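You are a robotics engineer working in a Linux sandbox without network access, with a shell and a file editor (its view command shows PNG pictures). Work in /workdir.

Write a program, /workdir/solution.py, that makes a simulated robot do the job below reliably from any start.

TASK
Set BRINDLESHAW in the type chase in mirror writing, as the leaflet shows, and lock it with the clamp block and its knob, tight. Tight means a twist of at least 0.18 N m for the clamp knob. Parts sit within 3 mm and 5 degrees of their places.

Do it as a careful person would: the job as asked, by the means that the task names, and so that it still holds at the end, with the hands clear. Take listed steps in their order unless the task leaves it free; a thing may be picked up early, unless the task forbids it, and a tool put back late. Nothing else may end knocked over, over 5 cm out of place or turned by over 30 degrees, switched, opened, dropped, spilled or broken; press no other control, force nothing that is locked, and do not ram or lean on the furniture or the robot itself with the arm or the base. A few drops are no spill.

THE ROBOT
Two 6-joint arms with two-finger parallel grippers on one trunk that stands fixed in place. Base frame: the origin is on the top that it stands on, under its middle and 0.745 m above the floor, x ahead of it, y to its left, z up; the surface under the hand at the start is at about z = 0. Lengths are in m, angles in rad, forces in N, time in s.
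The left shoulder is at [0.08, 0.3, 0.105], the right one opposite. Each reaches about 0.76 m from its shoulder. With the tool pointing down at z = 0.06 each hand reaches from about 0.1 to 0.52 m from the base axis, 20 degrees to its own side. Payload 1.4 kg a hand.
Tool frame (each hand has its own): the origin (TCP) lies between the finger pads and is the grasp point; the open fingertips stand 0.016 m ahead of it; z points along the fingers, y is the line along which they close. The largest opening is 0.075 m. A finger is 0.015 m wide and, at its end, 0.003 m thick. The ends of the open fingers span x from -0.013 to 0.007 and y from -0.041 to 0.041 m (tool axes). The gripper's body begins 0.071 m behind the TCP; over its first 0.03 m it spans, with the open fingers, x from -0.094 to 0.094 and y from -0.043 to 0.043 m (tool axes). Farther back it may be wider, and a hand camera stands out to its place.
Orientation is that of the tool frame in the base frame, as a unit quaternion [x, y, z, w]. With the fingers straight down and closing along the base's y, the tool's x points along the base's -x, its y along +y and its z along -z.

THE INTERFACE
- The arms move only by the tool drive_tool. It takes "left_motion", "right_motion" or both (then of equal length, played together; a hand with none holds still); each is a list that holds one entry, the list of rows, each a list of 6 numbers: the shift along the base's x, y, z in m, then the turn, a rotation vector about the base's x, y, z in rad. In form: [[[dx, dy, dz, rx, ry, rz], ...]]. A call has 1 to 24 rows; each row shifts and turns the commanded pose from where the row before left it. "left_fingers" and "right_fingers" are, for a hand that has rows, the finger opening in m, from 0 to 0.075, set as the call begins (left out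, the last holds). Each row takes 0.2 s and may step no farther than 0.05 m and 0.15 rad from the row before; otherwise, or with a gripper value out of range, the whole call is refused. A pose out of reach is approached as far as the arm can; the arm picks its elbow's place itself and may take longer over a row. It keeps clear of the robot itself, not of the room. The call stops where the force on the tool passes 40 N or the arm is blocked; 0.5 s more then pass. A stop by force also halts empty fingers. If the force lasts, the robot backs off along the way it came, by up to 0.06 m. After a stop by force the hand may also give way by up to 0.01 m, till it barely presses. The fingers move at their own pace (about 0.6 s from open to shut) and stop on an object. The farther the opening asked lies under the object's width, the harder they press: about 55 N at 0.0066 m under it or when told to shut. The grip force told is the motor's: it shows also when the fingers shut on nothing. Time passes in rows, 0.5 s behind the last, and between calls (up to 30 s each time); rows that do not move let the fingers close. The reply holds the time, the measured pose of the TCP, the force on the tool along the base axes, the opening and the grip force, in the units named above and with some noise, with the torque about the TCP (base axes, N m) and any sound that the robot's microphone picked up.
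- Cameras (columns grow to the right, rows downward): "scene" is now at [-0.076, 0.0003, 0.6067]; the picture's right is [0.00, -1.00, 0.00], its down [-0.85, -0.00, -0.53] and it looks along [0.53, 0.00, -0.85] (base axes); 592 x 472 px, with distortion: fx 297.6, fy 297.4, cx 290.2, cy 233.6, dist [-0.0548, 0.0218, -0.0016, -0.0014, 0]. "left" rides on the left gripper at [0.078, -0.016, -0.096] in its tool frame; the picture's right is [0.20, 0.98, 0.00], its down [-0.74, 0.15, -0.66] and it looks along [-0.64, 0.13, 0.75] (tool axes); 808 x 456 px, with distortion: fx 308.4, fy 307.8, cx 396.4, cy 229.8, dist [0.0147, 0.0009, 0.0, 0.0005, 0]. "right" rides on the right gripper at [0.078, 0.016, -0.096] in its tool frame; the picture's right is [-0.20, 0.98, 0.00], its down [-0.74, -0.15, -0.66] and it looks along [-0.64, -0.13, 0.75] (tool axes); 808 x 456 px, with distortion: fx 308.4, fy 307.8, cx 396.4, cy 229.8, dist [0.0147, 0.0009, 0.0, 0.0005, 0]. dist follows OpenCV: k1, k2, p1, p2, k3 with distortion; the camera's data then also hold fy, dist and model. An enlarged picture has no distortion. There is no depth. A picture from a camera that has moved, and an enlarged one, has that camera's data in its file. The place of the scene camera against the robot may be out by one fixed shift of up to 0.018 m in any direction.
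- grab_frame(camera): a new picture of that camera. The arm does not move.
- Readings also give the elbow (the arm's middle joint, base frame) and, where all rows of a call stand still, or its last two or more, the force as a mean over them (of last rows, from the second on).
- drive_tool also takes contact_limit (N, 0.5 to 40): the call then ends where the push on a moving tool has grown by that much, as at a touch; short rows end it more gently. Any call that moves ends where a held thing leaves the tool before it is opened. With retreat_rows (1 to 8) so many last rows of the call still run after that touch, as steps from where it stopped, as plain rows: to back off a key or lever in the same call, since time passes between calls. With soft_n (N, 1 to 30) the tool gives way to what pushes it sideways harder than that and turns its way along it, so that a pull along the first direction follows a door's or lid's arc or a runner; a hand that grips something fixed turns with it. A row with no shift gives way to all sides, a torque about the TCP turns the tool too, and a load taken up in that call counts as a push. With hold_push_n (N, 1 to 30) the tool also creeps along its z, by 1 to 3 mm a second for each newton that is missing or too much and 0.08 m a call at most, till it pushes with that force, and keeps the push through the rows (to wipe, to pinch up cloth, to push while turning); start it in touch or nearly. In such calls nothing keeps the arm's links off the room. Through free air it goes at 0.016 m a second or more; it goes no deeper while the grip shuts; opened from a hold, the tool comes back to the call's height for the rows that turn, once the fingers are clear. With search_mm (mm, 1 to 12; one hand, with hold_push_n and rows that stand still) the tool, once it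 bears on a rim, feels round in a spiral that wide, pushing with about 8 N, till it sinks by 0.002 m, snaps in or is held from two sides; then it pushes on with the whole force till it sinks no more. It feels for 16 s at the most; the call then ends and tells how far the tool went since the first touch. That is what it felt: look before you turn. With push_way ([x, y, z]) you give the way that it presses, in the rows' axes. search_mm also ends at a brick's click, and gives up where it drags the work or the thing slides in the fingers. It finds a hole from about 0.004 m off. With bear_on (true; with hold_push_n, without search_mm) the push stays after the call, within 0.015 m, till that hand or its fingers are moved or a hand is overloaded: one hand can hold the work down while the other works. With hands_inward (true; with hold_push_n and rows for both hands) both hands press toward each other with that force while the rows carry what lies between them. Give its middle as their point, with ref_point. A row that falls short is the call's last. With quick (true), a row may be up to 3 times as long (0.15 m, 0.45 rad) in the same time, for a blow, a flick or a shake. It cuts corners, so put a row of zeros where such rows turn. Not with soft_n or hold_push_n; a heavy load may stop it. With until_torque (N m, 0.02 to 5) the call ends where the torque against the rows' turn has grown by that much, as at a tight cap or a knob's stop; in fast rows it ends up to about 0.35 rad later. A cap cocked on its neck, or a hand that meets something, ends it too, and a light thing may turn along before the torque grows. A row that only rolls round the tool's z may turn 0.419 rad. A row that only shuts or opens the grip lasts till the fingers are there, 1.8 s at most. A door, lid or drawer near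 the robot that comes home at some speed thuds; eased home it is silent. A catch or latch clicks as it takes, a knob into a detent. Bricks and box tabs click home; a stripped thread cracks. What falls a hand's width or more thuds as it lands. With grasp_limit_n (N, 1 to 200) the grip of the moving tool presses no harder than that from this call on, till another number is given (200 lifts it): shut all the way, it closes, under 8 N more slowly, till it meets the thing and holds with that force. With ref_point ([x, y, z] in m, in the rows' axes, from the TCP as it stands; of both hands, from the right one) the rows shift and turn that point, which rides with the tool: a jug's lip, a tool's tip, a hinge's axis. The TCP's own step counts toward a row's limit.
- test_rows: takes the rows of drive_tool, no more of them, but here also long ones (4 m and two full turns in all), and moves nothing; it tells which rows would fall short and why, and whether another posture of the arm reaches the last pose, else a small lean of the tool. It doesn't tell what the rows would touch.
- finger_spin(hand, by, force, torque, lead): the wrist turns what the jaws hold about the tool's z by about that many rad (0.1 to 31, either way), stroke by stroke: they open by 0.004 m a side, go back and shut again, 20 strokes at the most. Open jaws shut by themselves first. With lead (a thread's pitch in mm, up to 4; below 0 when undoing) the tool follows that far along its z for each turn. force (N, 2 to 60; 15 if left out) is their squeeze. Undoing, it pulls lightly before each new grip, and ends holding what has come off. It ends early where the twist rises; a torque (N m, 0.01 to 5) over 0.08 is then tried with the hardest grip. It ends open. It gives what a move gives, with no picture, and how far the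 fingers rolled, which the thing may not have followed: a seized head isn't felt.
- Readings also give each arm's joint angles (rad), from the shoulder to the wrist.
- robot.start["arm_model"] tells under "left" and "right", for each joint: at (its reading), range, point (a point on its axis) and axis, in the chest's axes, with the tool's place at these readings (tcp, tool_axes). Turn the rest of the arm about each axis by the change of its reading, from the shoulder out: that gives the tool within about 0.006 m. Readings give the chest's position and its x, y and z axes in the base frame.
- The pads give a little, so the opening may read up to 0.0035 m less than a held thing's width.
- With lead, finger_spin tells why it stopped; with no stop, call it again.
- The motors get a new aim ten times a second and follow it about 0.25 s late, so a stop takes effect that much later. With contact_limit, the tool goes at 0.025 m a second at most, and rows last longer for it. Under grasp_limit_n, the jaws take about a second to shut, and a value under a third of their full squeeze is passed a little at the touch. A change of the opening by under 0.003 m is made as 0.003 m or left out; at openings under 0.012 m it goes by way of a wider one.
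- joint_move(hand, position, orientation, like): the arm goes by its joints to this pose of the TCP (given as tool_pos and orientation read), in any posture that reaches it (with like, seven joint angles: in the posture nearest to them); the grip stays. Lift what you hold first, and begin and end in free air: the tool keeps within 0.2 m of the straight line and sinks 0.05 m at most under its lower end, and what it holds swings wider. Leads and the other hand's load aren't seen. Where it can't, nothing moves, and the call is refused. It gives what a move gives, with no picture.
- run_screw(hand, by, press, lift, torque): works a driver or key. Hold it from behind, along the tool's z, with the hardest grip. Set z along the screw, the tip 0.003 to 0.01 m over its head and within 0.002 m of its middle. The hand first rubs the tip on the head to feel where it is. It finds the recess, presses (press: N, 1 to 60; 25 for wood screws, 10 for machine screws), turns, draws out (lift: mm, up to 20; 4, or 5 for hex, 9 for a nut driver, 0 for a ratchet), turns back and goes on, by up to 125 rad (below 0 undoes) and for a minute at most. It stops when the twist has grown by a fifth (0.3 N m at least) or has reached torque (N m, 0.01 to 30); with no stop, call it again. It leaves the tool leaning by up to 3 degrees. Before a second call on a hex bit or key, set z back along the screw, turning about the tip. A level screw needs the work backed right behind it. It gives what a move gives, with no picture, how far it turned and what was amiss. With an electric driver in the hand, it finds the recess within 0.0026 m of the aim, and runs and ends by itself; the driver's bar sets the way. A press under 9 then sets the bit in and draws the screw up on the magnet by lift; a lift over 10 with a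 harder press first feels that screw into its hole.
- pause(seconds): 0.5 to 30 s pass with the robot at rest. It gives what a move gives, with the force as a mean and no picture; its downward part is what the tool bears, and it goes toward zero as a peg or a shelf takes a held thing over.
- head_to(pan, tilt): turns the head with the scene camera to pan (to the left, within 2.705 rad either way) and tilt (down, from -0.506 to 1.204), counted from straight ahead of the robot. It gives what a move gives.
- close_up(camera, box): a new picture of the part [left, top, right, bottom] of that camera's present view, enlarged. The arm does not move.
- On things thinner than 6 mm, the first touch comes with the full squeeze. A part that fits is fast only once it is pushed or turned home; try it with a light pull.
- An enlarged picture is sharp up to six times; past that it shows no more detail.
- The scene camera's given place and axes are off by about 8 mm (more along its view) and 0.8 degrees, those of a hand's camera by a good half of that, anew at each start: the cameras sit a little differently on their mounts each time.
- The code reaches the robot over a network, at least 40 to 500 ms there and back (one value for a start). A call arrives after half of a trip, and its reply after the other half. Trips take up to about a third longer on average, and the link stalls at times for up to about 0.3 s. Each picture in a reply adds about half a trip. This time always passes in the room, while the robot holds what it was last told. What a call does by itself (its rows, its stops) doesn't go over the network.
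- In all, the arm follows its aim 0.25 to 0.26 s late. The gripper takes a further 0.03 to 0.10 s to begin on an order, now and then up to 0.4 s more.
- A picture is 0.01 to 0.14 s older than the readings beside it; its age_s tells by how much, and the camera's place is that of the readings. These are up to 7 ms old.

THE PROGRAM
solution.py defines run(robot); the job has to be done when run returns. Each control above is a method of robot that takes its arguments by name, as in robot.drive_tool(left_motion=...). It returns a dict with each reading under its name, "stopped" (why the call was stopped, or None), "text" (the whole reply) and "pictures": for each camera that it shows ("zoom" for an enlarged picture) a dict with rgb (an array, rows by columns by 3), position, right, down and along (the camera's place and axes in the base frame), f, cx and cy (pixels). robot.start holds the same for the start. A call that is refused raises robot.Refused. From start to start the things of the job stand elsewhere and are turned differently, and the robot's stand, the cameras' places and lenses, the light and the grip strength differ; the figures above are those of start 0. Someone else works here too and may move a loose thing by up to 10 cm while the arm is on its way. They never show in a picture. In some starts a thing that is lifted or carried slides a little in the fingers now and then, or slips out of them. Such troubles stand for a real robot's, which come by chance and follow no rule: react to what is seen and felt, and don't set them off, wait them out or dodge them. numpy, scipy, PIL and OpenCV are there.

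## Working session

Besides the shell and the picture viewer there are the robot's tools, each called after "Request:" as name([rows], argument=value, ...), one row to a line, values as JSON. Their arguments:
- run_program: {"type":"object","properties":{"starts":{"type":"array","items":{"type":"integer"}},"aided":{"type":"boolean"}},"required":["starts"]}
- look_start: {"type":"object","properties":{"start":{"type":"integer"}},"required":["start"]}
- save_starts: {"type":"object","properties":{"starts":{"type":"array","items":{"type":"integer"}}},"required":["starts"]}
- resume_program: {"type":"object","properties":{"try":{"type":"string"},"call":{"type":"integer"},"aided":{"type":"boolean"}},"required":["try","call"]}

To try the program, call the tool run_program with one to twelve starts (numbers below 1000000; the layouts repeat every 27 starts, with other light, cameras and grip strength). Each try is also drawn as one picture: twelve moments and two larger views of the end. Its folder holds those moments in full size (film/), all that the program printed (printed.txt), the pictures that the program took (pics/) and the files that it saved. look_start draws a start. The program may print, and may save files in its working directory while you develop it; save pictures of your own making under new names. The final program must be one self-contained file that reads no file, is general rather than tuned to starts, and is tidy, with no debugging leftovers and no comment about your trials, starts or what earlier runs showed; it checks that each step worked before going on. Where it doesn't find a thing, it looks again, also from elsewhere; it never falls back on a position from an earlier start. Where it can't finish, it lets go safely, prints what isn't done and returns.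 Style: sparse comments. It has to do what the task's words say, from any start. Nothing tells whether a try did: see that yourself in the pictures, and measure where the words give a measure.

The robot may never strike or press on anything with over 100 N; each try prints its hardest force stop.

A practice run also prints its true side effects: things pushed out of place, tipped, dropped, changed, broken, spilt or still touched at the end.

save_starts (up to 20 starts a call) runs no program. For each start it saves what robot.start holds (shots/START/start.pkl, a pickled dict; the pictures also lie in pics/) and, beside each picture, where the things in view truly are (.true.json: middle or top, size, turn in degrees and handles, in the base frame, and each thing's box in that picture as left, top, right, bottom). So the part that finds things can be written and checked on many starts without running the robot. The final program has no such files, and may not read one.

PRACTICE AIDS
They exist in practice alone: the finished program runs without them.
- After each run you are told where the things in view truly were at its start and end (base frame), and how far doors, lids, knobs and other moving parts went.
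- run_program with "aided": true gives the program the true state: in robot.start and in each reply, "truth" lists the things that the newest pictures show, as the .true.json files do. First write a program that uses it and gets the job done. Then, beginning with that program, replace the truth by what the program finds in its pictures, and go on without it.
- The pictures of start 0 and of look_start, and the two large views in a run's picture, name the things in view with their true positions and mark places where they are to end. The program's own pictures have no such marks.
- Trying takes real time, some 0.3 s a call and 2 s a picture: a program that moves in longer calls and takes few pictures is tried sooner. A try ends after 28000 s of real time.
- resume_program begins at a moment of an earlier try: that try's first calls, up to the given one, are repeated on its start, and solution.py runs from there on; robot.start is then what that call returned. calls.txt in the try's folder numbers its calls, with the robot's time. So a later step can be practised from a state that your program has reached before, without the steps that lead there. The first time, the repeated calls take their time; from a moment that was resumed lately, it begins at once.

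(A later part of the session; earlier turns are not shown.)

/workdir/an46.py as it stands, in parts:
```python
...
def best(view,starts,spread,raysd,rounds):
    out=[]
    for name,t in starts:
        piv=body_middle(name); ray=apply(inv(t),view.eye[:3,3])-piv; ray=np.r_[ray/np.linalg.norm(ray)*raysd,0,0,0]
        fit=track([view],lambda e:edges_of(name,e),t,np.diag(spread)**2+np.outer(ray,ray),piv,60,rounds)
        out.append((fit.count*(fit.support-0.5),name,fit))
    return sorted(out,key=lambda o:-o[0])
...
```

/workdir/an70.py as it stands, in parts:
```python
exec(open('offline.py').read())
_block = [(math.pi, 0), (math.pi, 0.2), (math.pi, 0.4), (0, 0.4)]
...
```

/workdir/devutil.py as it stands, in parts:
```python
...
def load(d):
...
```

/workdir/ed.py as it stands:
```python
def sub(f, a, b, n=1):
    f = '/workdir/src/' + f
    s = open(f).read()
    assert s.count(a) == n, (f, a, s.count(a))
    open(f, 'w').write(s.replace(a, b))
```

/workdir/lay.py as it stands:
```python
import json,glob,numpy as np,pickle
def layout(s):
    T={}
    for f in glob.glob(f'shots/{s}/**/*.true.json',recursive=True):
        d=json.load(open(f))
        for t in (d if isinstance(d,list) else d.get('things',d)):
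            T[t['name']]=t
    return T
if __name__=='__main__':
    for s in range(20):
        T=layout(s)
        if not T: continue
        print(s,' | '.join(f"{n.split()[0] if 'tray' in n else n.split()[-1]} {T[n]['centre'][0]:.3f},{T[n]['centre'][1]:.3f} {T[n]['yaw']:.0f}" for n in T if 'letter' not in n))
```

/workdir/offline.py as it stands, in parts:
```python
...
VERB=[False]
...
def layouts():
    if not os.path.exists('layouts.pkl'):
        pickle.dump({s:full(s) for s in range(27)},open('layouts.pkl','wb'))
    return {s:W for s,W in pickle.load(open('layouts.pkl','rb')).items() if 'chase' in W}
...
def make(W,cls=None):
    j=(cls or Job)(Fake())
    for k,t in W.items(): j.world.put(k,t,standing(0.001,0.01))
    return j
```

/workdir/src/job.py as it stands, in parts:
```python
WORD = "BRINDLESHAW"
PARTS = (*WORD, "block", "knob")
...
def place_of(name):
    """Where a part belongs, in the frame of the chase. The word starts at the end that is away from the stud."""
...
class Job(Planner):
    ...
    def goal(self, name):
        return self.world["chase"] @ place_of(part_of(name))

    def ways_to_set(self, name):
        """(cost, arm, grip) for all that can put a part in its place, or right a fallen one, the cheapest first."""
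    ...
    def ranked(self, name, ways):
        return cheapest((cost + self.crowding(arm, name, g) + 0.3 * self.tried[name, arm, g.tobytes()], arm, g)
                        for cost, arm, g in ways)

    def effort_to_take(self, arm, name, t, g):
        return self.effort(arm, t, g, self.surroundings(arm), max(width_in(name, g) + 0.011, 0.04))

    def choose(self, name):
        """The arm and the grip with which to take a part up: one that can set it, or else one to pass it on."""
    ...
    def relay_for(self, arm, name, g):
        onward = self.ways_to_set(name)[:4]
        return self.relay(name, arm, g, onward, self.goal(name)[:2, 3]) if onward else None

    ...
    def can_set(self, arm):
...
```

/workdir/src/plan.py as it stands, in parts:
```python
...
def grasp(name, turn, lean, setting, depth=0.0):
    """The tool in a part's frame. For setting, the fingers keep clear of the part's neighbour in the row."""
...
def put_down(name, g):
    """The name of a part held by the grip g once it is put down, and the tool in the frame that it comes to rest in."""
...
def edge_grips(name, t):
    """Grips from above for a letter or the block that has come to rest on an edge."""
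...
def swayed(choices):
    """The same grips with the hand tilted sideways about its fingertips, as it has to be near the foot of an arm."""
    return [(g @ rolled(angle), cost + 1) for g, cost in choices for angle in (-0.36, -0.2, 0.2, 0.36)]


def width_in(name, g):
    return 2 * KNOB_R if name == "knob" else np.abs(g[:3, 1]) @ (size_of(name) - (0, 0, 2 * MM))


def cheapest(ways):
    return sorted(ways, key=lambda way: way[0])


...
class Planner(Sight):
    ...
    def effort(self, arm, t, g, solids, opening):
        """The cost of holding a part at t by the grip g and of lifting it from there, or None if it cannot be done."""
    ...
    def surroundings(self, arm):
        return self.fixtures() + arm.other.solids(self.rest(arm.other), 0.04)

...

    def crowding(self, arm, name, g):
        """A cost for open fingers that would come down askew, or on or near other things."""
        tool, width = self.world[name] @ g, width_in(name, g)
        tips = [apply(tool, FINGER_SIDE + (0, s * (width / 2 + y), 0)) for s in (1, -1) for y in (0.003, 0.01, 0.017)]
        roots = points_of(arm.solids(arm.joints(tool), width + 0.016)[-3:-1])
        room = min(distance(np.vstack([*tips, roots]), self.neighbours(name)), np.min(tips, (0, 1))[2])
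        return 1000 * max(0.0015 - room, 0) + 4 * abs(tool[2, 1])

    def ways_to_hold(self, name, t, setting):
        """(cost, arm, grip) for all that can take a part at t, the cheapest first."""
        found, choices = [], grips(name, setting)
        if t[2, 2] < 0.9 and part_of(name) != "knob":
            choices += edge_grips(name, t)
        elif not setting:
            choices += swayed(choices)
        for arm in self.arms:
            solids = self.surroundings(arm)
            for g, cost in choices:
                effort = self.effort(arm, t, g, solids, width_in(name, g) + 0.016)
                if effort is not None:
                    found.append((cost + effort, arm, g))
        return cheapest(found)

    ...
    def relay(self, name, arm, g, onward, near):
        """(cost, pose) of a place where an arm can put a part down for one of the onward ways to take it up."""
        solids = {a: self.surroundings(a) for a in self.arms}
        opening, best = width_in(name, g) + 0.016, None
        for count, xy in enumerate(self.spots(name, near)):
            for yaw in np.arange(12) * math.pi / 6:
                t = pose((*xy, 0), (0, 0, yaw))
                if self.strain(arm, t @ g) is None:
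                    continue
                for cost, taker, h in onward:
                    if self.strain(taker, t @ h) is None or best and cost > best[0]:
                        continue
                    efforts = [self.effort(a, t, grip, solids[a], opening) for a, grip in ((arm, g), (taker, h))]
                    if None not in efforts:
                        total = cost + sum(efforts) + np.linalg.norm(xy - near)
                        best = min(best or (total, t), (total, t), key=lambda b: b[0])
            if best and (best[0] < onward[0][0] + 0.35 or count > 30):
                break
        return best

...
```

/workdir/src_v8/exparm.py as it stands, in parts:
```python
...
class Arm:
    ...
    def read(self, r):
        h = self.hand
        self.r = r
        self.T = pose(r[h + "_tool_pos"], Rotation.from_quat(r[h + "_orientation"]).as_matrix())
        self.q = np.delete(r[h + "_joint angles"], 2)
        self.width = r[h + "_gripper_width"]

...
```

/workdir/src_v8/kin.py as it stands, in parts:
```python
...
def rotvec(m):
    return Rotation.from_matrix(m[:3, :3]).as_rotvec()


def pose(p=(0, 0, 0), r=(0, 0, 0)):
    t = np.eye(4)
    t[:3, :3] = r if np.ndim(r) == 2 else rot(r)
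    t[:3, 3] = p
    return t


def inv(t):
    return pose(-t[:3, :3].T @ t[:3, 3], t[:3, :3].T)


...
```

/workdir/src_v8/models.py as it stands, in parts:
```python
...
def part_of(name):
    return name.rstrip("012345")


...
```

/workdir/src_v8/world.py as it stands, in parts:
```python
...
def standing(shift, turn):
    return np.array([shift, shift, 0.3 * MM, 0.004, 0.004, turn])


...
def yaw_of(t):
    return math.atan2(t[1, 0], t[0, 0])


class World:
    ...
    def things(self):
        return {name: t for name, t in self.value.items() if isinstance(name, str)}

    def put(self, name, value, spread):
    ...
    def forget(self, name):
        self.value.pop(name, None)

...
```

```bash
cd /workdir && python3 - <<'EOF'
from ed import sub
sub('plan.py', """        if t[2, 2] < 0.9 and part_of(name) != "knob":
            choices += edge_grips(name, t)
        elif not setting:
            choices += swayed(choices)
""", """        if not setting and part_of(name) != "knob":
            choices += edge_grips(name, t) if t[2, 2] < 0.9 else swayed(choices)
""")
EOF
cat > an71.py <<'EOF'
exec(open('offline.py').read())
W=layouts()[18]
W=dict(W)
j=make({k:t for k,t in W.items() if k not in 'BRI'})
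for c in 'BRI': j.row[c]=place_of(c)
name='N'
g=grasp(name,0,0.4,True)
for yaw in np.arange(12)*30:
    t=pose((0.16,-0.08,0),(0,0,math.radians(yaw)))
    j.world.put(name,t,standing(0.001,0.01))
    out=[]
    for arm in j.arms:
        e=j.effort(arm,j.goal(name),g,j.surroundings(arm),0.036)
        out.append((e, j.effort(arm,t,g,j.surroundings(arm),0.036), j.effort_to_take(arm,name,t,g), round(j.crowding(arm,name,g),2)))
    print(yaw,out)
EOF
python3 an71.py; cat src/kin.py src/solids.py
```

```text
0 [(None, None, None, np.float64(0.0)), (0, None, None, np.float64(0.0))]
30 [(None, np.float64(1.1291783816809076), np.float64(1.178802288518754), np.float64(0.0)), (0, None, None, np.float64(0.0))]
60 [(None, None, None, np.float64(3.41)), (0, None, None, np.float64(3.41))]
90 [(None, None, None, np.float64(3.59)), (0, None, None, np.float64(2.44))]
120 [(None, None, None, np.float64(2.46)), (0, 0, 0, np.float64(3.41))]
150 [(None, None, None, np.float64(7.87)), (0, 0, 0, np.float64(7.87))]
180 [(None, np.float64(0.7083201087861823), np.float64(0.7083201087861823), np.float64(0.93)), (0, np.float64(0.03320626261906412), np.float64(0.03320626261906412), np.float64(0.93))]
210 [(None, 0, 0, np.float64(0.0)), (0, np.float64(0.5271823349554037), np.float64(0.5271823349554037), np.float64(0.0))]
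240 [(None, None, None, np.float64(0.0)), (0, np.float64(0.7501601749511551), np.float64(0.7501601749511551), np.float64(0.0))]
270 [(None, None, None, np.float64(0.0)), (0, np.float64(0.6459296172734046), np.float64(0.6459296172734046), np.float64(0.0))]
300 [(None, None, None, np.float64(0.0)), (0, np.float64(1.7129422253156106), np.float64(1.7129422253156106), np.float64(0.0))]
330 [(None, None, None, np.float64(0.0)), (0, None, None, np.float64(0.0))]
"""Sets BRINDLESHAW in the type chase and locks it with the clamp block and its knob.

Things are found by colour and then fitted by their edges. One belief holds their poses together with the errors of the
arms and the head, and every move is corrected by what the hand's camera sees.
"""
import math
from collections import Counter, namedtuple
from contextlib import suppress
from copy import copy
from functools import lru_cache
from itertools import islice, permutations, takewhile

import cv2
import numpy as np
from numpy.lib.stride_tricks import sliding_window_view
from scipy.ndimage import gaussian_filter1d, maximum_filter1d
from scipy.spatial.transform import Rotation

MM = 0.001
SIDE = {"left": 1.0, "right": -1.0}
SHOULDER_R, SHOULDER_Z = 0.02, 0.105
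UPPER, FORE, FORE_BEND, WRIST = 0.264, 0.25224, 0.2402, 0.0739
TCP_X, TCP_Z = 0.0441, 0.1663
Q_LOW = np.array([-2.583, -1.535, 0.26, -1.535, 0.035, -2.059])
Q_HIGH = np.array([3.019, 2.059, 3.054, 1.535, 3.106, 2.059])


def rot(v):
    return cv2.Rodrigues(np.asarray(v, float))[0]


def rotvec(m):
    return Rotation.from_matrix(m[:3, :3]).as_rotvec()


def pose(p=(0, 0, 0), r=(0, 0, 0)):
    t = np.eye(4)
    t[:3, :3] = r if np.ndim(r) == 2 else rot(r)
    t[:3, 3] = p
    return t


def inv(t):
    return pose(-t[:3, :3].T @ t[:3, 3], t[:3, :3].T)


def apply(t, p):
    return np.asarray(p, float) @ t[:3, :3].T + t[:3, 3]


def chain(hand, q):
    s = SIDE[hand]
    base = pose((0.06, 0.3 * s, SHOULDER_Z), (0, 0, -s * q[0]))
    upper = base @ pose((SHOULDER_R, 0, 0), (0, q[1], 0))
    fore = upper @ pose((0, 0, UPPER), (0, q[2], 0))
    wrist = fore @ pose((-FORE * math.sin(FORE_BEND), 0, FORE * math.cos(FORE_BEND)), (0, q[3], 0))
    swing = wrist @ pose((0, 0, WRIST), (-s * (q[4] - math.pi / 2), 0, 0))
    roll = swing @ pose(r=(0, 0, -s * q[5]))
    return base, upper, fore, wrist, swing, roll, roll @ pose((TCP_X, 0, TCP_Z))


def forward(hand, q):
    return chain(hand, q)[-1]


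def inverse(hand, t):
    """The joints for a tool pose; the arm is stretched out if the pose is beyond its reach."""
    s = SIDE[hand]
    w = apply(t, (-TCP_X, 0, -TCP_Z)) - (0.06, 0.3 * s, SHOULDER_Z)
    heading = math.atan2(w[1], w[0])
    m = rot((0, 0, -heading)) @ t[:3, :3]
    pitch = math.atan2(m[0, 2], m[2, 2]) % (2 * math.pi)
    swing = -math.asin(np.clip(m[1, 2], -1, 1))
    roll = math.atan2(m[1, 0], m[1, 1])
    r = math.hypot(w[0], w[1]) - SHOULDER_R - WRIST * math.sin(pitch)
    z = w[2] - WRIST * math.cos(pitch)
    c = np.clip((r * r + z * z - UPPER ** 2 - FORE ** 2) / (2 * UPPER * FORE), -1, 1)
    bend = math.acos(c)
    lift = math.atan2(r, z) - math.atan2(FORE * math.sin(bend), UPPER + FORE * c)
    elbow = bend + FORE_BEND
    return np.array([-s * heading, lift, elbow, pitch - lift - elbow, math.pi / 2 - s * swing, -s * roll])


# Solids are boxes (frame, low corner, high corner).
CARD_WIDTH, CARD_SLANT, CARD_FOOT, CARD_HEIGHT = 0.42, 0.297, 0.0965, 0.265
CARD_FACE = pose((0, -CARD_FOOT, 0), (-math.acos(CARD_HEIGHT / CARD_SLANT), 0, 0))
MAST = [(np.eye(4), (-0.05, -0.05, 0), (0.05, 0.05, 0.045)),
        (pose(r=(0, -0.33, 0)), (-0.025, -0.022, 0), (0.04, 0.022, 0.5))]
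LINKS = ((0, (-0.045, -0.04, -0.105), (0.055, 0.04, 0.04)),
         (1, (-0.036, -0.04, 0), (0.036, 0.04, 0.17)),
         (1, (-0.04, -0.052, 0.17), (0.04, 0.052, 0.30)),
         (2, (-0.09, -0.045, -0.03), (0.0, 0.045, 0.10)),
         (2, (-0.092, -0.038, 0.10), (-0.028, 0.038, 0.275)),
         (3, (-0.035, -0.04, 0), (0.065, 0.04, 0.10)),
         (6, (-0.078, -0.034, -0.15), (-0.01, 0.034, -0.08)),
         (6, (-0.094, -0.045, -0.101), (0.01, 0.045, -0.06)),
         (6, (0.01, -0.034, -0.122), (0.1, 0.034, -0.078)))


def card_solids(t):
    return [(t @ CARD_FACE, (-CARD_WIDTH / 2, 0, 0), (CARD_WIDTH / 2, 0.05, CARD_SLANT)),
            (t, (-CARD_WIDTH / 2, 0, 0), (CARD_WIDTH / 2, CARD_FOOT, 0.19))]


def arm_solids(hand, q, opening):
    frames = chain(hand, q)
    side = opening / 2
    return [(frames[k], low, high) for k, low, high in LINKS] + [
        (frames[6], (-0.062, -side - 0.034, -0.08), (0.007, side + 0.034, -0.035)),
        (frames[6], (-0.04, -side - 0.016, -0.035), (0.007, side + 0.016, -0.008)),
        (frames[6], (-0.018, -side - 0.007, -0.008), (0.007, side + 0.007, 0.016))]


def grown(solids, by):
    return [(frame, np.subtract(low, by), np.add(high, by)) for frame, low, high in solids]


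def solids_of(name, t):
    if name == "card":
        return card_solids(t)
    if name == "chase":
        walls = [(t @ pose(r=(0, 0, a)), low, (CHASE_END, WALL_OUT, WALL_TOP)) for a in (0, math.pi)
                 for low in ((-CHASE_END, WALL_IN, 0), (CHANNEL_END, -WALL_OUT, 0))]
        return [(t, (-CHASE_END, -CHASE_SIDE, 0), (CHASE_END, CHASE_SIDE, FLOOR)), *walls,
                (t, (STUD_X - STUD_R, -STUD_R, 0), (STUD_X + STUD_R, STUD_R, STUD_TOP))]
    x, y, z = size_of(name)
    if name in WIDTH:
        return [(t, (-x / 2, -y / 2, 0), (x / 2, y / 2, SHOULDER)),
                (t, (1.5 * MM - x / 2, 2.2 * MM - y / 2, SHOULDER), (x / 2 - 1.5 * MM, y / 2 - 2.2 * MM, z))]
    return [(t, (-x / 2, -y / 2, 0), (x / 2, y / 2, z))]


@lru_cache(None)
def skin(low, high):
    sides = [np.linspace(a, b, int((b - a) / 0.035) + 2) for a, b in zip(low, high)]
    p = np.stack(np.meshgrid(*sides), -1).reshape(-1, 3)
    return p[((p == low) | (p == high)).any(1)]


def points_of(solids):
    return np.vstack([apply(frame, skin(tuple(low), tuple(high))) for frame, low, high in solids])


def distance(points, solids):
    """The least distance from the points to the solids; below zero inside one."""
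    least = 1.0
    for frame, low, high in solids:
        p = (points - frame[:3, 3]) @ frame[:3, :3]
        out = np.maximum(low - p, p - high)
        least = min(least, (np.linalg.norm(np.maximum(out, 0), axis=1) + np.minimum(out.max(1), 0)).min())
    return least
```

```bash
cd /workdir && python3 - <<'EOF'
from ed import sub
sub('plan.py', """    def crowding(self, arm, name, g):
        \"\"\"A cost for open fingers that would come down askew, or on or near other things.\"\"\"
        tool, width = self.world[name] @ g, width_in(name, g)
""", """    def crowding(self, arm, name, t, g):
        \"\"\"A cost for open fingers that would come down askew, or on or near other things.\"\"\"
        tool, width = t @ g, width_in(name, g)
""")
sub('plan.py', """        opening, best = width_in(name, g) + 0.016, None
""", """        opening, best = max(width_in(name, g) + 0.016, 0.04), None
""")
sub('plan.py', """                        total = cost + sum(efforts) + np.linalg.norm(xy - near)
""", """                        total = cost + sum(efforts) + self.crowding(taker, name, t, h) + np.linalg.norm(xy - near)
""")
sub('job.py', """        return cheapest((cost + self.crowding(arm, name, g) + 0.3 * self.tried[name, arm, g.tobytes()], arm, g)
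                        for cost, arm, g in ways)
""", """        t = self.world[name]
        return cheapest((cost + self.crowding(arm, name, t, g) + 0.3 * self.tried[name, arm, g.tobytes()], arm, g)
                        for cost, arm, g in ways)
""")
EOF
grep -n "crowding" src/*.py
cat > an72.py <<'EOF'
"""Planning only: follows every part of every layout through its relays."""
exec(open('offline.py').read())
L=layouts()
for s in map(int,sys.argv[1:]):
    if s not in L: continue
    j=make(L[s]); out=[]; t0=time.time()
    for name in PARTS:
        if name not in j.world: continue
        n=0
        while n<6:
            try: arm,g=j.choose(name)
            except Trouble as e: out.append(name+'!'); break
            arm.holds,arm.in_hand=name,inv(g); j.world.forget(name)
            ok=j.can_set(arm); arm.holds=None
            if ok: break
            r=j.relay_for(arm,*put_down(name,g))
            if not r: out.append(name+'?'); break
            j.world.put(name,r[1],standing(0.001,0.01)); n+=1
        j.row[name]=place_of(name)
        out.append(name[0]+'+'*n)
    print(s,' '.join(out),round(time.time()-t0),flush=True)
EOF
python3 -c "
import pickle;L=pickle.load(open('layouts.pkl','rb'));print({s:len(W) for s,W in L.items()})"; ls shots
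```

```text
src/job.py:156:        return cheapest((cost + self.crowding(arm, name, t, g) + 0.3 * self.tried[name, arm, g.tobytes()], arm, g)
src/plan.py:163:    def crowding(self, arm, name, t, g):
src/plan.py:222:                        total = cost + sum(efforts) + self.crowding(taker, name, t, h) + np.linalg.norm(xy - near)
{0: 17, 1: 17, 2: 17, 3: 17, 4: 17, 5: 17, 6: 17, 7: 17, 8: 17, 9: 17, 10: 0, 11: 17, 12: 17, 13: 17, 14: 17, 15: 17, 16: 17, 17: 17, 18: 17, 19: 17, 20: 0, 21: 0, 22: 0, 23: 0, 24: 0, 25: 0, 26: 0}
0
1
11
12
13
14
15
16
17
18
19
2
3
4
5
6
7
8
9
```

Request:
save_starts(starts=[20,21,22,23,24,25,26])

```text
shots/20: start.pkl, pics/000_scene.true.json, pics/000_right.true.json, pics/000_left.true.json
shots/21: start.pkl, pics/000_scene.true.json, pics/000_right.true.json, pics/000_left.true.json
shots/22: start.pkl, pics/000_scene.true.json, pics/000_right.true.json, pics/000_left.true.json
shots/23: start.pkl, pics/000_scene.true.json, pics/000_right.true.json, pics/000_left.true.json
shots/24: start.pkl, pics/000_scene.true.json, pics/000_right.true.json, pics/000_left.true.json
shots/25: start.pkl, pics/000_scene.true.json, pics/000_right.true.json, pics/000_left.true.json
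shots/26: start.pkl, pics/000_scene.true.json, pics/000_right.true.json, pics/000_left.true.json
```

```bash
cd /workdir && rm layouts.pkl && python3 - <<'EOF'
exec(open('offline.py').read())
L=layouts(); print({s:len(W) for s,W in L.items()})
EOF
(timeout 550 python3 an72.py 0 1 2 3 4 5 6 7 8 9 11 12 13 > o0.txt 2>&1 & timeout 550 python3 an72.py 14 15 16 17 18 19 20 21 22 23 24 25 26 > o1.txt 2>&1; wait); cat o0.txt o1.txt
```

```text
{0: 17, 1: 17, 2: 17, 3: 16, 4: 17, 5: 17, 6: 17, 7: 17, 8: 16, 9: 17, 11: 17, 12: 17, 13: 17, 14: 17, 15: 17, 16: 17, 17: 16, 18: 17, 19: 17, 20: 16, 21: 16, 22: 16, 23: 17, 24: 16, 25: 16, 26: 17}
0 B R I N D L E S H A W+ b+ k 8
1 B R I N D L E S H A W b k 1
2 B R+ I+ N D L E+ S+ H+ A++ W+ b+ k 6
3 B R I N D L E S H A W b k 1
4 B R I N D L E S H A W b k 1
5 B R I N D L E S H A W b k 2
6 B+ R I N D L E S H A W b k 4
7 B R I+ N D L E S H A W b k 1
8 B R I N D L E S H A W b+ k 2
9 B R I N D L E S+ H A W b k 1
11 B R+ I+ N D L E+ S+ H+ A+ W b k 9
12 B R+ I+ N D L E+ S H A W b k 2
13 B R I N D L E S H A W b k 1
14 B R I N D L E S H A W b k 1
15 B R I+ N D L E+ S H A+ W b+ k 3
16 B R I N+ D+ L+ E+ S+ H A W b k 4
17 B R I N D L E S+ H A W b k 1
18 B R I N D L E S H A W b k 1
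19 B R I N D L E+ S H A W b+ k 2
20 B R+ I N D L E S H A W b k 2
21 B R+ I N D L E S H A W b k 2
22 B R I N D L E S H A W b k 1
23 B+ R I N+ D L E S H A W b k 2
24 B R I N D L E S H A W b k 1
25 B R+ I+ N+ D L E S H+ A+ W+ b k 4
26 B R I N D L E S H A W b k 1
```

```bash
cd /workdir && cat > an73.py <<'EOF'
exec(open('offline.py').read())
L=layouts(); j=make(L[2]); VERB[0]=True
for c in 'BRINDLESH': j.world.forget(c); j.row[c]=place_of(c)
name='A'
print(j.world['chase'][:2,3], math.degrees(yaw_of(j.world['chase'])), j.world['A'][:2,3])
print([(round(c,2),a.name,rotvec(g).round(1)) for c,a,g in j.ways_to_set('A')])
for n in range(3):
    arm,g=j.choose(name)
    arm.holds,arm.in_hand=name,inv(g); j.world.forget(name)
    ok=j.can_set(arm); arm.holds=None
    if ok: break
    r=j.relay_for(arm,*put_down(name,g)); print(r[0],r[1][:2,3],math.degrees(yaw_of(r[1])))
    j.world.put(name,r[1],standing(0.001,0.01))
EOF
python3 an73.py
```

```text
[ 0.326 -0.223] 61.0 [0.293 0.104]
[(0.6, 'right', array([0. , 2.8, 0. ])), (1.2, 'right', array([0. , 2.9, 0. ])), (np.float64(1.92), 'right', array([3.1, 0. , 0.6]))]
    relay A left 0.3 [0.    3.142 0.   ] 4.13 [ 260. -140.]
    grip low, front 10.6 -1.5
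4.125387283613514 [ 0.26 -0.14] 180.0
    relay A right 0.3 [3.142 0.    0.   ] 0.67 [ 380. -280.]
    grip low, front 10.6 -1.5
0.6748928812331533 [ 0.38 -0.28] 90.0
    direct A right 0.6 [0.    2.792 0.   ]
    grip low, front 11.9 1.3
```

```bash
cd /workdir && python3 - <<'EOF'
from ed import sub
sub('plan.py', """            if best and (best[0] < onward[0][0] + 0.35 or count > 30):
""", """            if best and best[0] < onward[0][0] + 0.25 + 0.015 * count:
""")
EOF
python3 an73.py; (timeout 550 python3 an72.py 0 1 2 3 4 5 6 7 8 9 11 12 13 > o0.txt 2>&1 & timeout 550 python3 an72.py 14 15 16 17 18 19 20 21 22 23 24 25 26 > o1.txt 2>&1; wait); cat o0.txt o1.txt
```

```text
[ 0.326 -0.223] 61.0 [0.293 0.104]
[(0.6, 'right', array([0. , 2.8, 0. ])), (1.2, 'right', array([0. , 2.9, 0. ])), (np.float64(1.92), 'right', array([3.1, 0. , 0.6]))]
    relay A left 0.3 [0.    3.142 0.   ] 1.37 [ 260. -120.]
    grip low, front 10.6 -1.5
1.3656321050926856 [ 0.26 -0.12] 29.999999999999996
    direct A right 0.6 [0.    2.792 0.   ]
    grip low, front 11.9 1.3
0 B R I N D L E S H A W+ b+ k 3
1 B R I N D L E S H A W b k 1
2 B R+ I+ N D L E+ S+ H+ A+ W+ b+ k 6
3 B R I N D L E S H A W b k 1
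4 B R I N D L E S H A W b k 1
5 B R I N D L E S H A W b k 2
6 B R I N D L E S H A W b k 6
7 B R I+ N D L E S H A W b k 1
8 B R I N D L E S H A W b+ k 2
9 B R I N D L E S+ H A W b k 1
11 B R+ I+ N D L E+ S+ H+ A+ W b k 6
12 B R+ I+ N D L E+ S H A W b k 2
13 B R I N D L E S H A W b k 1
14 B R I N D L E S H A W b k 1
15 B R I+ N D L E+ S H A+ W b+ k 3
16 B R I N+ D+ L+ E+ S+ H A W b k 4
17 B R I N D L E S+ H A W b k 1
18 B R I N D L E S H A W b k 1
19 B R I N D L E+ S H A W b+ k 2
20 B R+ I N D L E S H A W b k 2
21 B R+ I N D L E S H A W b k 2
22 B R I N D L E S H A W b k 1
23 B+ R I N+ D L E S H A W b k 2
24 B R I N D L E S H A W b k 1
25 B R+ I+ N+ D L E S H+ A+ W+ b k 4
26 B R I N D L E S H A W b k 1
```

```bash
cd /workdir && cat > an73.py <<'EOF'
exec(open('offline.py').read())
L=layouts(); j=make(L[int(sys.argv[1])]); VERB[0]=True
name=sys.argv[2]
for c in WORD[:WORD.index(name)]: j.world.forget(c); j.row[c]=place_of(c)
print(j.world['chase'][:2,3], math.degrees(yaw_of(j.world['chase'])), j.world[name][:2,3])
print([(round(c,2),a.name,rotvec(g).round(1)) for c,a,g in j.ways_to_set(name)])
here=j.world[name]
print([(round(c,2),a.name,rotvec(g).round(1)) for c,a,g in j.ranked(name, [(cost + effort, arm, g) for cost, arm, g in j.ways_to_set(name) if (effort := j.effort_to_take(arm, name, here, g)) is not None])])
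for c,arm,g in j.ranked(name, j.ways_to_hold(name, here, False))[:6]:
    r=j.relay_for(arm,*put_down(name,g)); print(round(c,2),arm.name,rotvec(g).round(1),r and (r[0],r[1][:2,3],math.degrees(yaw_of(r[1]))))
j.choose(name)
EOF
python3 an73.py 6 B; grep -hE " (relay|direct) B" runs/0[23]*_start6/notes.txt runs/0[23]*_start33/notes.txt
```

```text
203 relay B right 0.3 [0.0 3.1 0.0] 1.04 [ 220.0 -180.0]
220 direct B left 0.97 [0.0 2.8 0.0]
243 direct B left 1.1 [0.0 2.8 0.0]
222 direct B left 1.22 [0.0 2.8 0.0]  File "/workdir/an73.py", line 8
    print([(round(c,2),a.name,rotvec(g).round(1)) for c,a,g in j.ranked(name, [(cost + effort, arm, g) for cost, arm, g in j.ways_to_set(name) if (effort := j.effort_to_take(arm, name, here, g)) is not None])])
                                                                                                                                                   ^^^^^^^^^^^^^^^^^^^^^^^^^^^^^^^^^^^^^^^^^^^^^^
SyntaxError: assignment expression cannot be used in a comprehension iterable expression
grep: runs/0[23]*_start33/notes.txt: No such file or directory
```

```bash
cd /workdir && python3 - <<'EOF'
s=open('an73.py').read().split('\n')
s[7]="ws=[(cost + effort, arm, g) for cost, arm, g in j.ways_to_set(name) if (effort := j.effort_to_take(arm, name, here, g)) is not None]; print([(round(c,2),a.name,rotvec(g).round(1)) for c,a,g in j.ranked(name,ws)])"
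open('an73.py','w').write('\n'.join(s))
EOF
python3 an73.py 6 B
```

```text
[ 0.209 -0.102] -144.0 [ 0.301 -0.458]
[(np.float64(0.94), 'left', array([0. , 2.8, 0. ])), (np.float64(1.81), 'left', array([3.1, 0. , 0.6])), (np.float64(1.93), 'right', array([3.1, 0. , 0.3])), (np.float64(1.94), 'left', array([3.1, 0. , 0.3])), (np.float64(2.29), 'right', array([3.1, 0. , 0.6])), (np.float64(2.5), 'left', array([0. , 2.9, 0. ]))]
[(np.float64(2.64), 'right', array([3.1, 0. , 0.3])), (np.float64(4.77), 'right', array([3.1, 0. , 0.6]))]
0.3 right [0.  3.1 0. ] (np.float64(1.473797577162121), array([ 0.24, -0.18]), -59.99999999999999)
0.3 right [ 2.2 -2.2 -0. ] (np.float64(1.4175871394432062), array([ 0.14, -0.06]), -120.00000000000004)
0.65 right [0.  2.8 0. ] (np.float64(1.473797577162121), array([ 0.24, -0.18]), -59.99999999999999)
0.65 right [-2.   2.   0.4] (np.float64(1.149533066472498), array([ 0.26, -0.16]), -59.99999999999999)
0.77 right [-0.  -2.8 -0. ] (np.float64(1.473797577162121), array([ 0.24, -0.18]), -59.99999999999999)
0.98 right [ 2.1 -2.1  0.3] (np.float64(1.0462267953938587), array([ 0.14, -0.06]), -120.00000000000004)
```

```bash
cd /workdir && python3 - <<'EOF'
from ed import sub
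sub('plan.py', "onward[0][0] + 0.25 + 0.015 * count:", "onward[0][0] + 0.25 + 0.005 * count:")
EOF
python3 an73.py 6 B; python3 an73.py 2 A; (timeout 550 python3 an72.py 0 1 2 3 4 5 6 7 8 9 11 12 13 > o0.txt 2>&1 & timeout 550 python3 an72.py 14 15 16 17 18 19 20 21 22 23 24 25 26 > o1.txt 2>&1; wait); cat o0.txt o1.txt | grep "+"
```

```text
[ 0.209 -0.102] -144.0 [ 0.301 -0.458]
[(np.float64(0.94), 'left', array([0. , 2.8, 0. ])), (np.float64(1.81), 'left', array([3.1, 0. , 0.6])), (np.float64(1.93), 'right', array([3.1, 0. , 0.3])), (np.float64(1.94), 'left', array([3.1, 0. , 0.3])), (np.float64(2.29), 'right', array([3.1, 0. , 0.6])), (np.float64(2.5), 'left', array([0. , 2.9, 0. ]))]
[(np.float64(2.64), 'right', array([3.1, 0. , 0.3])), (np.float64(4.77), 'right', array([3.1, 0. , 0.6]))]
0.3 right [0.  3.1 0. ] (np.float64(1.149533066472498), array([ 0.26, -0.16]), -59.99999999999999)
0.3 right [ 2.2 -2.2 -0. ] (np.float64(1.0701733662652966), array([ 0.16, -0.04]), -90.00000000000001)
0.65 right [0.  2.8 0. ] (np.float64(1.149533066472498), array([ 0.26, -0.16]), -59.99999999999999)
0.65 right [-2.   2.   0.4] (np.float64(1.149533066472498), array([ 0.26, -0.16]), -59.99999999999999)
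0.77 right [-0.  -2.8 -0. ] (np.float64(1.149533066472498), array([ 0.26, -0.16]), -59.99999999999999)
0.98 right [ 2.1 -2.1  0.3] (np.float64(1.0462267953938587), array([ 0.14, -0.06]), -120.00000000000004)
    relay B right 0.3 [0.    3.142 0.   ] 1.15 [ 260. -160.]
[ 0.326 -0.223] 61.0 [0.293 0.104]
[(0.6, 'right', array([0. , 2.8, 0. ])), (1.2, 'right', array([0. , 2.9, 0. ])), (np.float64(1.92), 'right', array([3.1, 0. , 0.6]))]
[]
0.3 left [0.  3.1 0. ] (np.float64(1.0836290607680554), array([ 0.26, -0.1 ]), 29.999999999999996)
0.3 left [ 2.2 -2.2 -0. ] (np.float64(1.0703183089965531), array([ 0.24, -0.12]), 90.0)
0.65 left [0.  2.8 0. ] (np.float64(0.8149025722678824), array([ 0.26, -0.16]), -59.99999999999999)
0.65 left [-2.   2.   0.4] (np.float64(1.0191576072902522), array([ 0.2 , -0.14]), 150.0)
0.65 right [ 3.1 -0.  -0.5] (np.float64(0.6748928812331533), array([ 0.38, -0.28]), 90.0)
0.65 right [-2.   2.   0.4] (np.float64(0.6748928812331533), array([ 0.38, -0.28]), 0.0)
    relay A left 0.3 [0.    3.142 0.   ] 1.08 [ 260. -100.]
0 B R I N D L E S H A W+ b+ k 4
2 B R+ I+ N D L E+ S+ H+ A+ W+ b+ k 8
6 B+ R I N D L E S H A W b k 4
7 B R I+ N D L E S H A W b k 1
8 B R I N D L E S H A W b+ k 2
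9 B R I N D L E S+ H A W b k 1
11 B R+ I+ N D L E+ S+ H+ A+ W b k 9
12 B R+ I+ N D L E+ S H A W b k 2
15 B R I+ N D L E+ S H A+ W b+ k 3
16 B R I N+ D+ L+ E+ S+ H A W b k 3
17 B R I N D L E S+ H A W b k 1
19 B R I N D L E+ S H A W b+ k 3
20 B R+ I N D L E S H A W b k 1
21 B R+ I N D L E S H A W b k 2
23 B+ R I N+ D L E S H A W b k 2
25 B R+ I+ N+ D L E S H+ A+ W+ b k 4
```

```bash
cd /workdir && rm -rf src_v9 && cp -r src src_v9 && ./build.sh plan.py job.py && df -h /workdir | tail -1 && du -sh runs
```

```text
/dev/vda        252G   18G   65G  22% /
15G	runs
```

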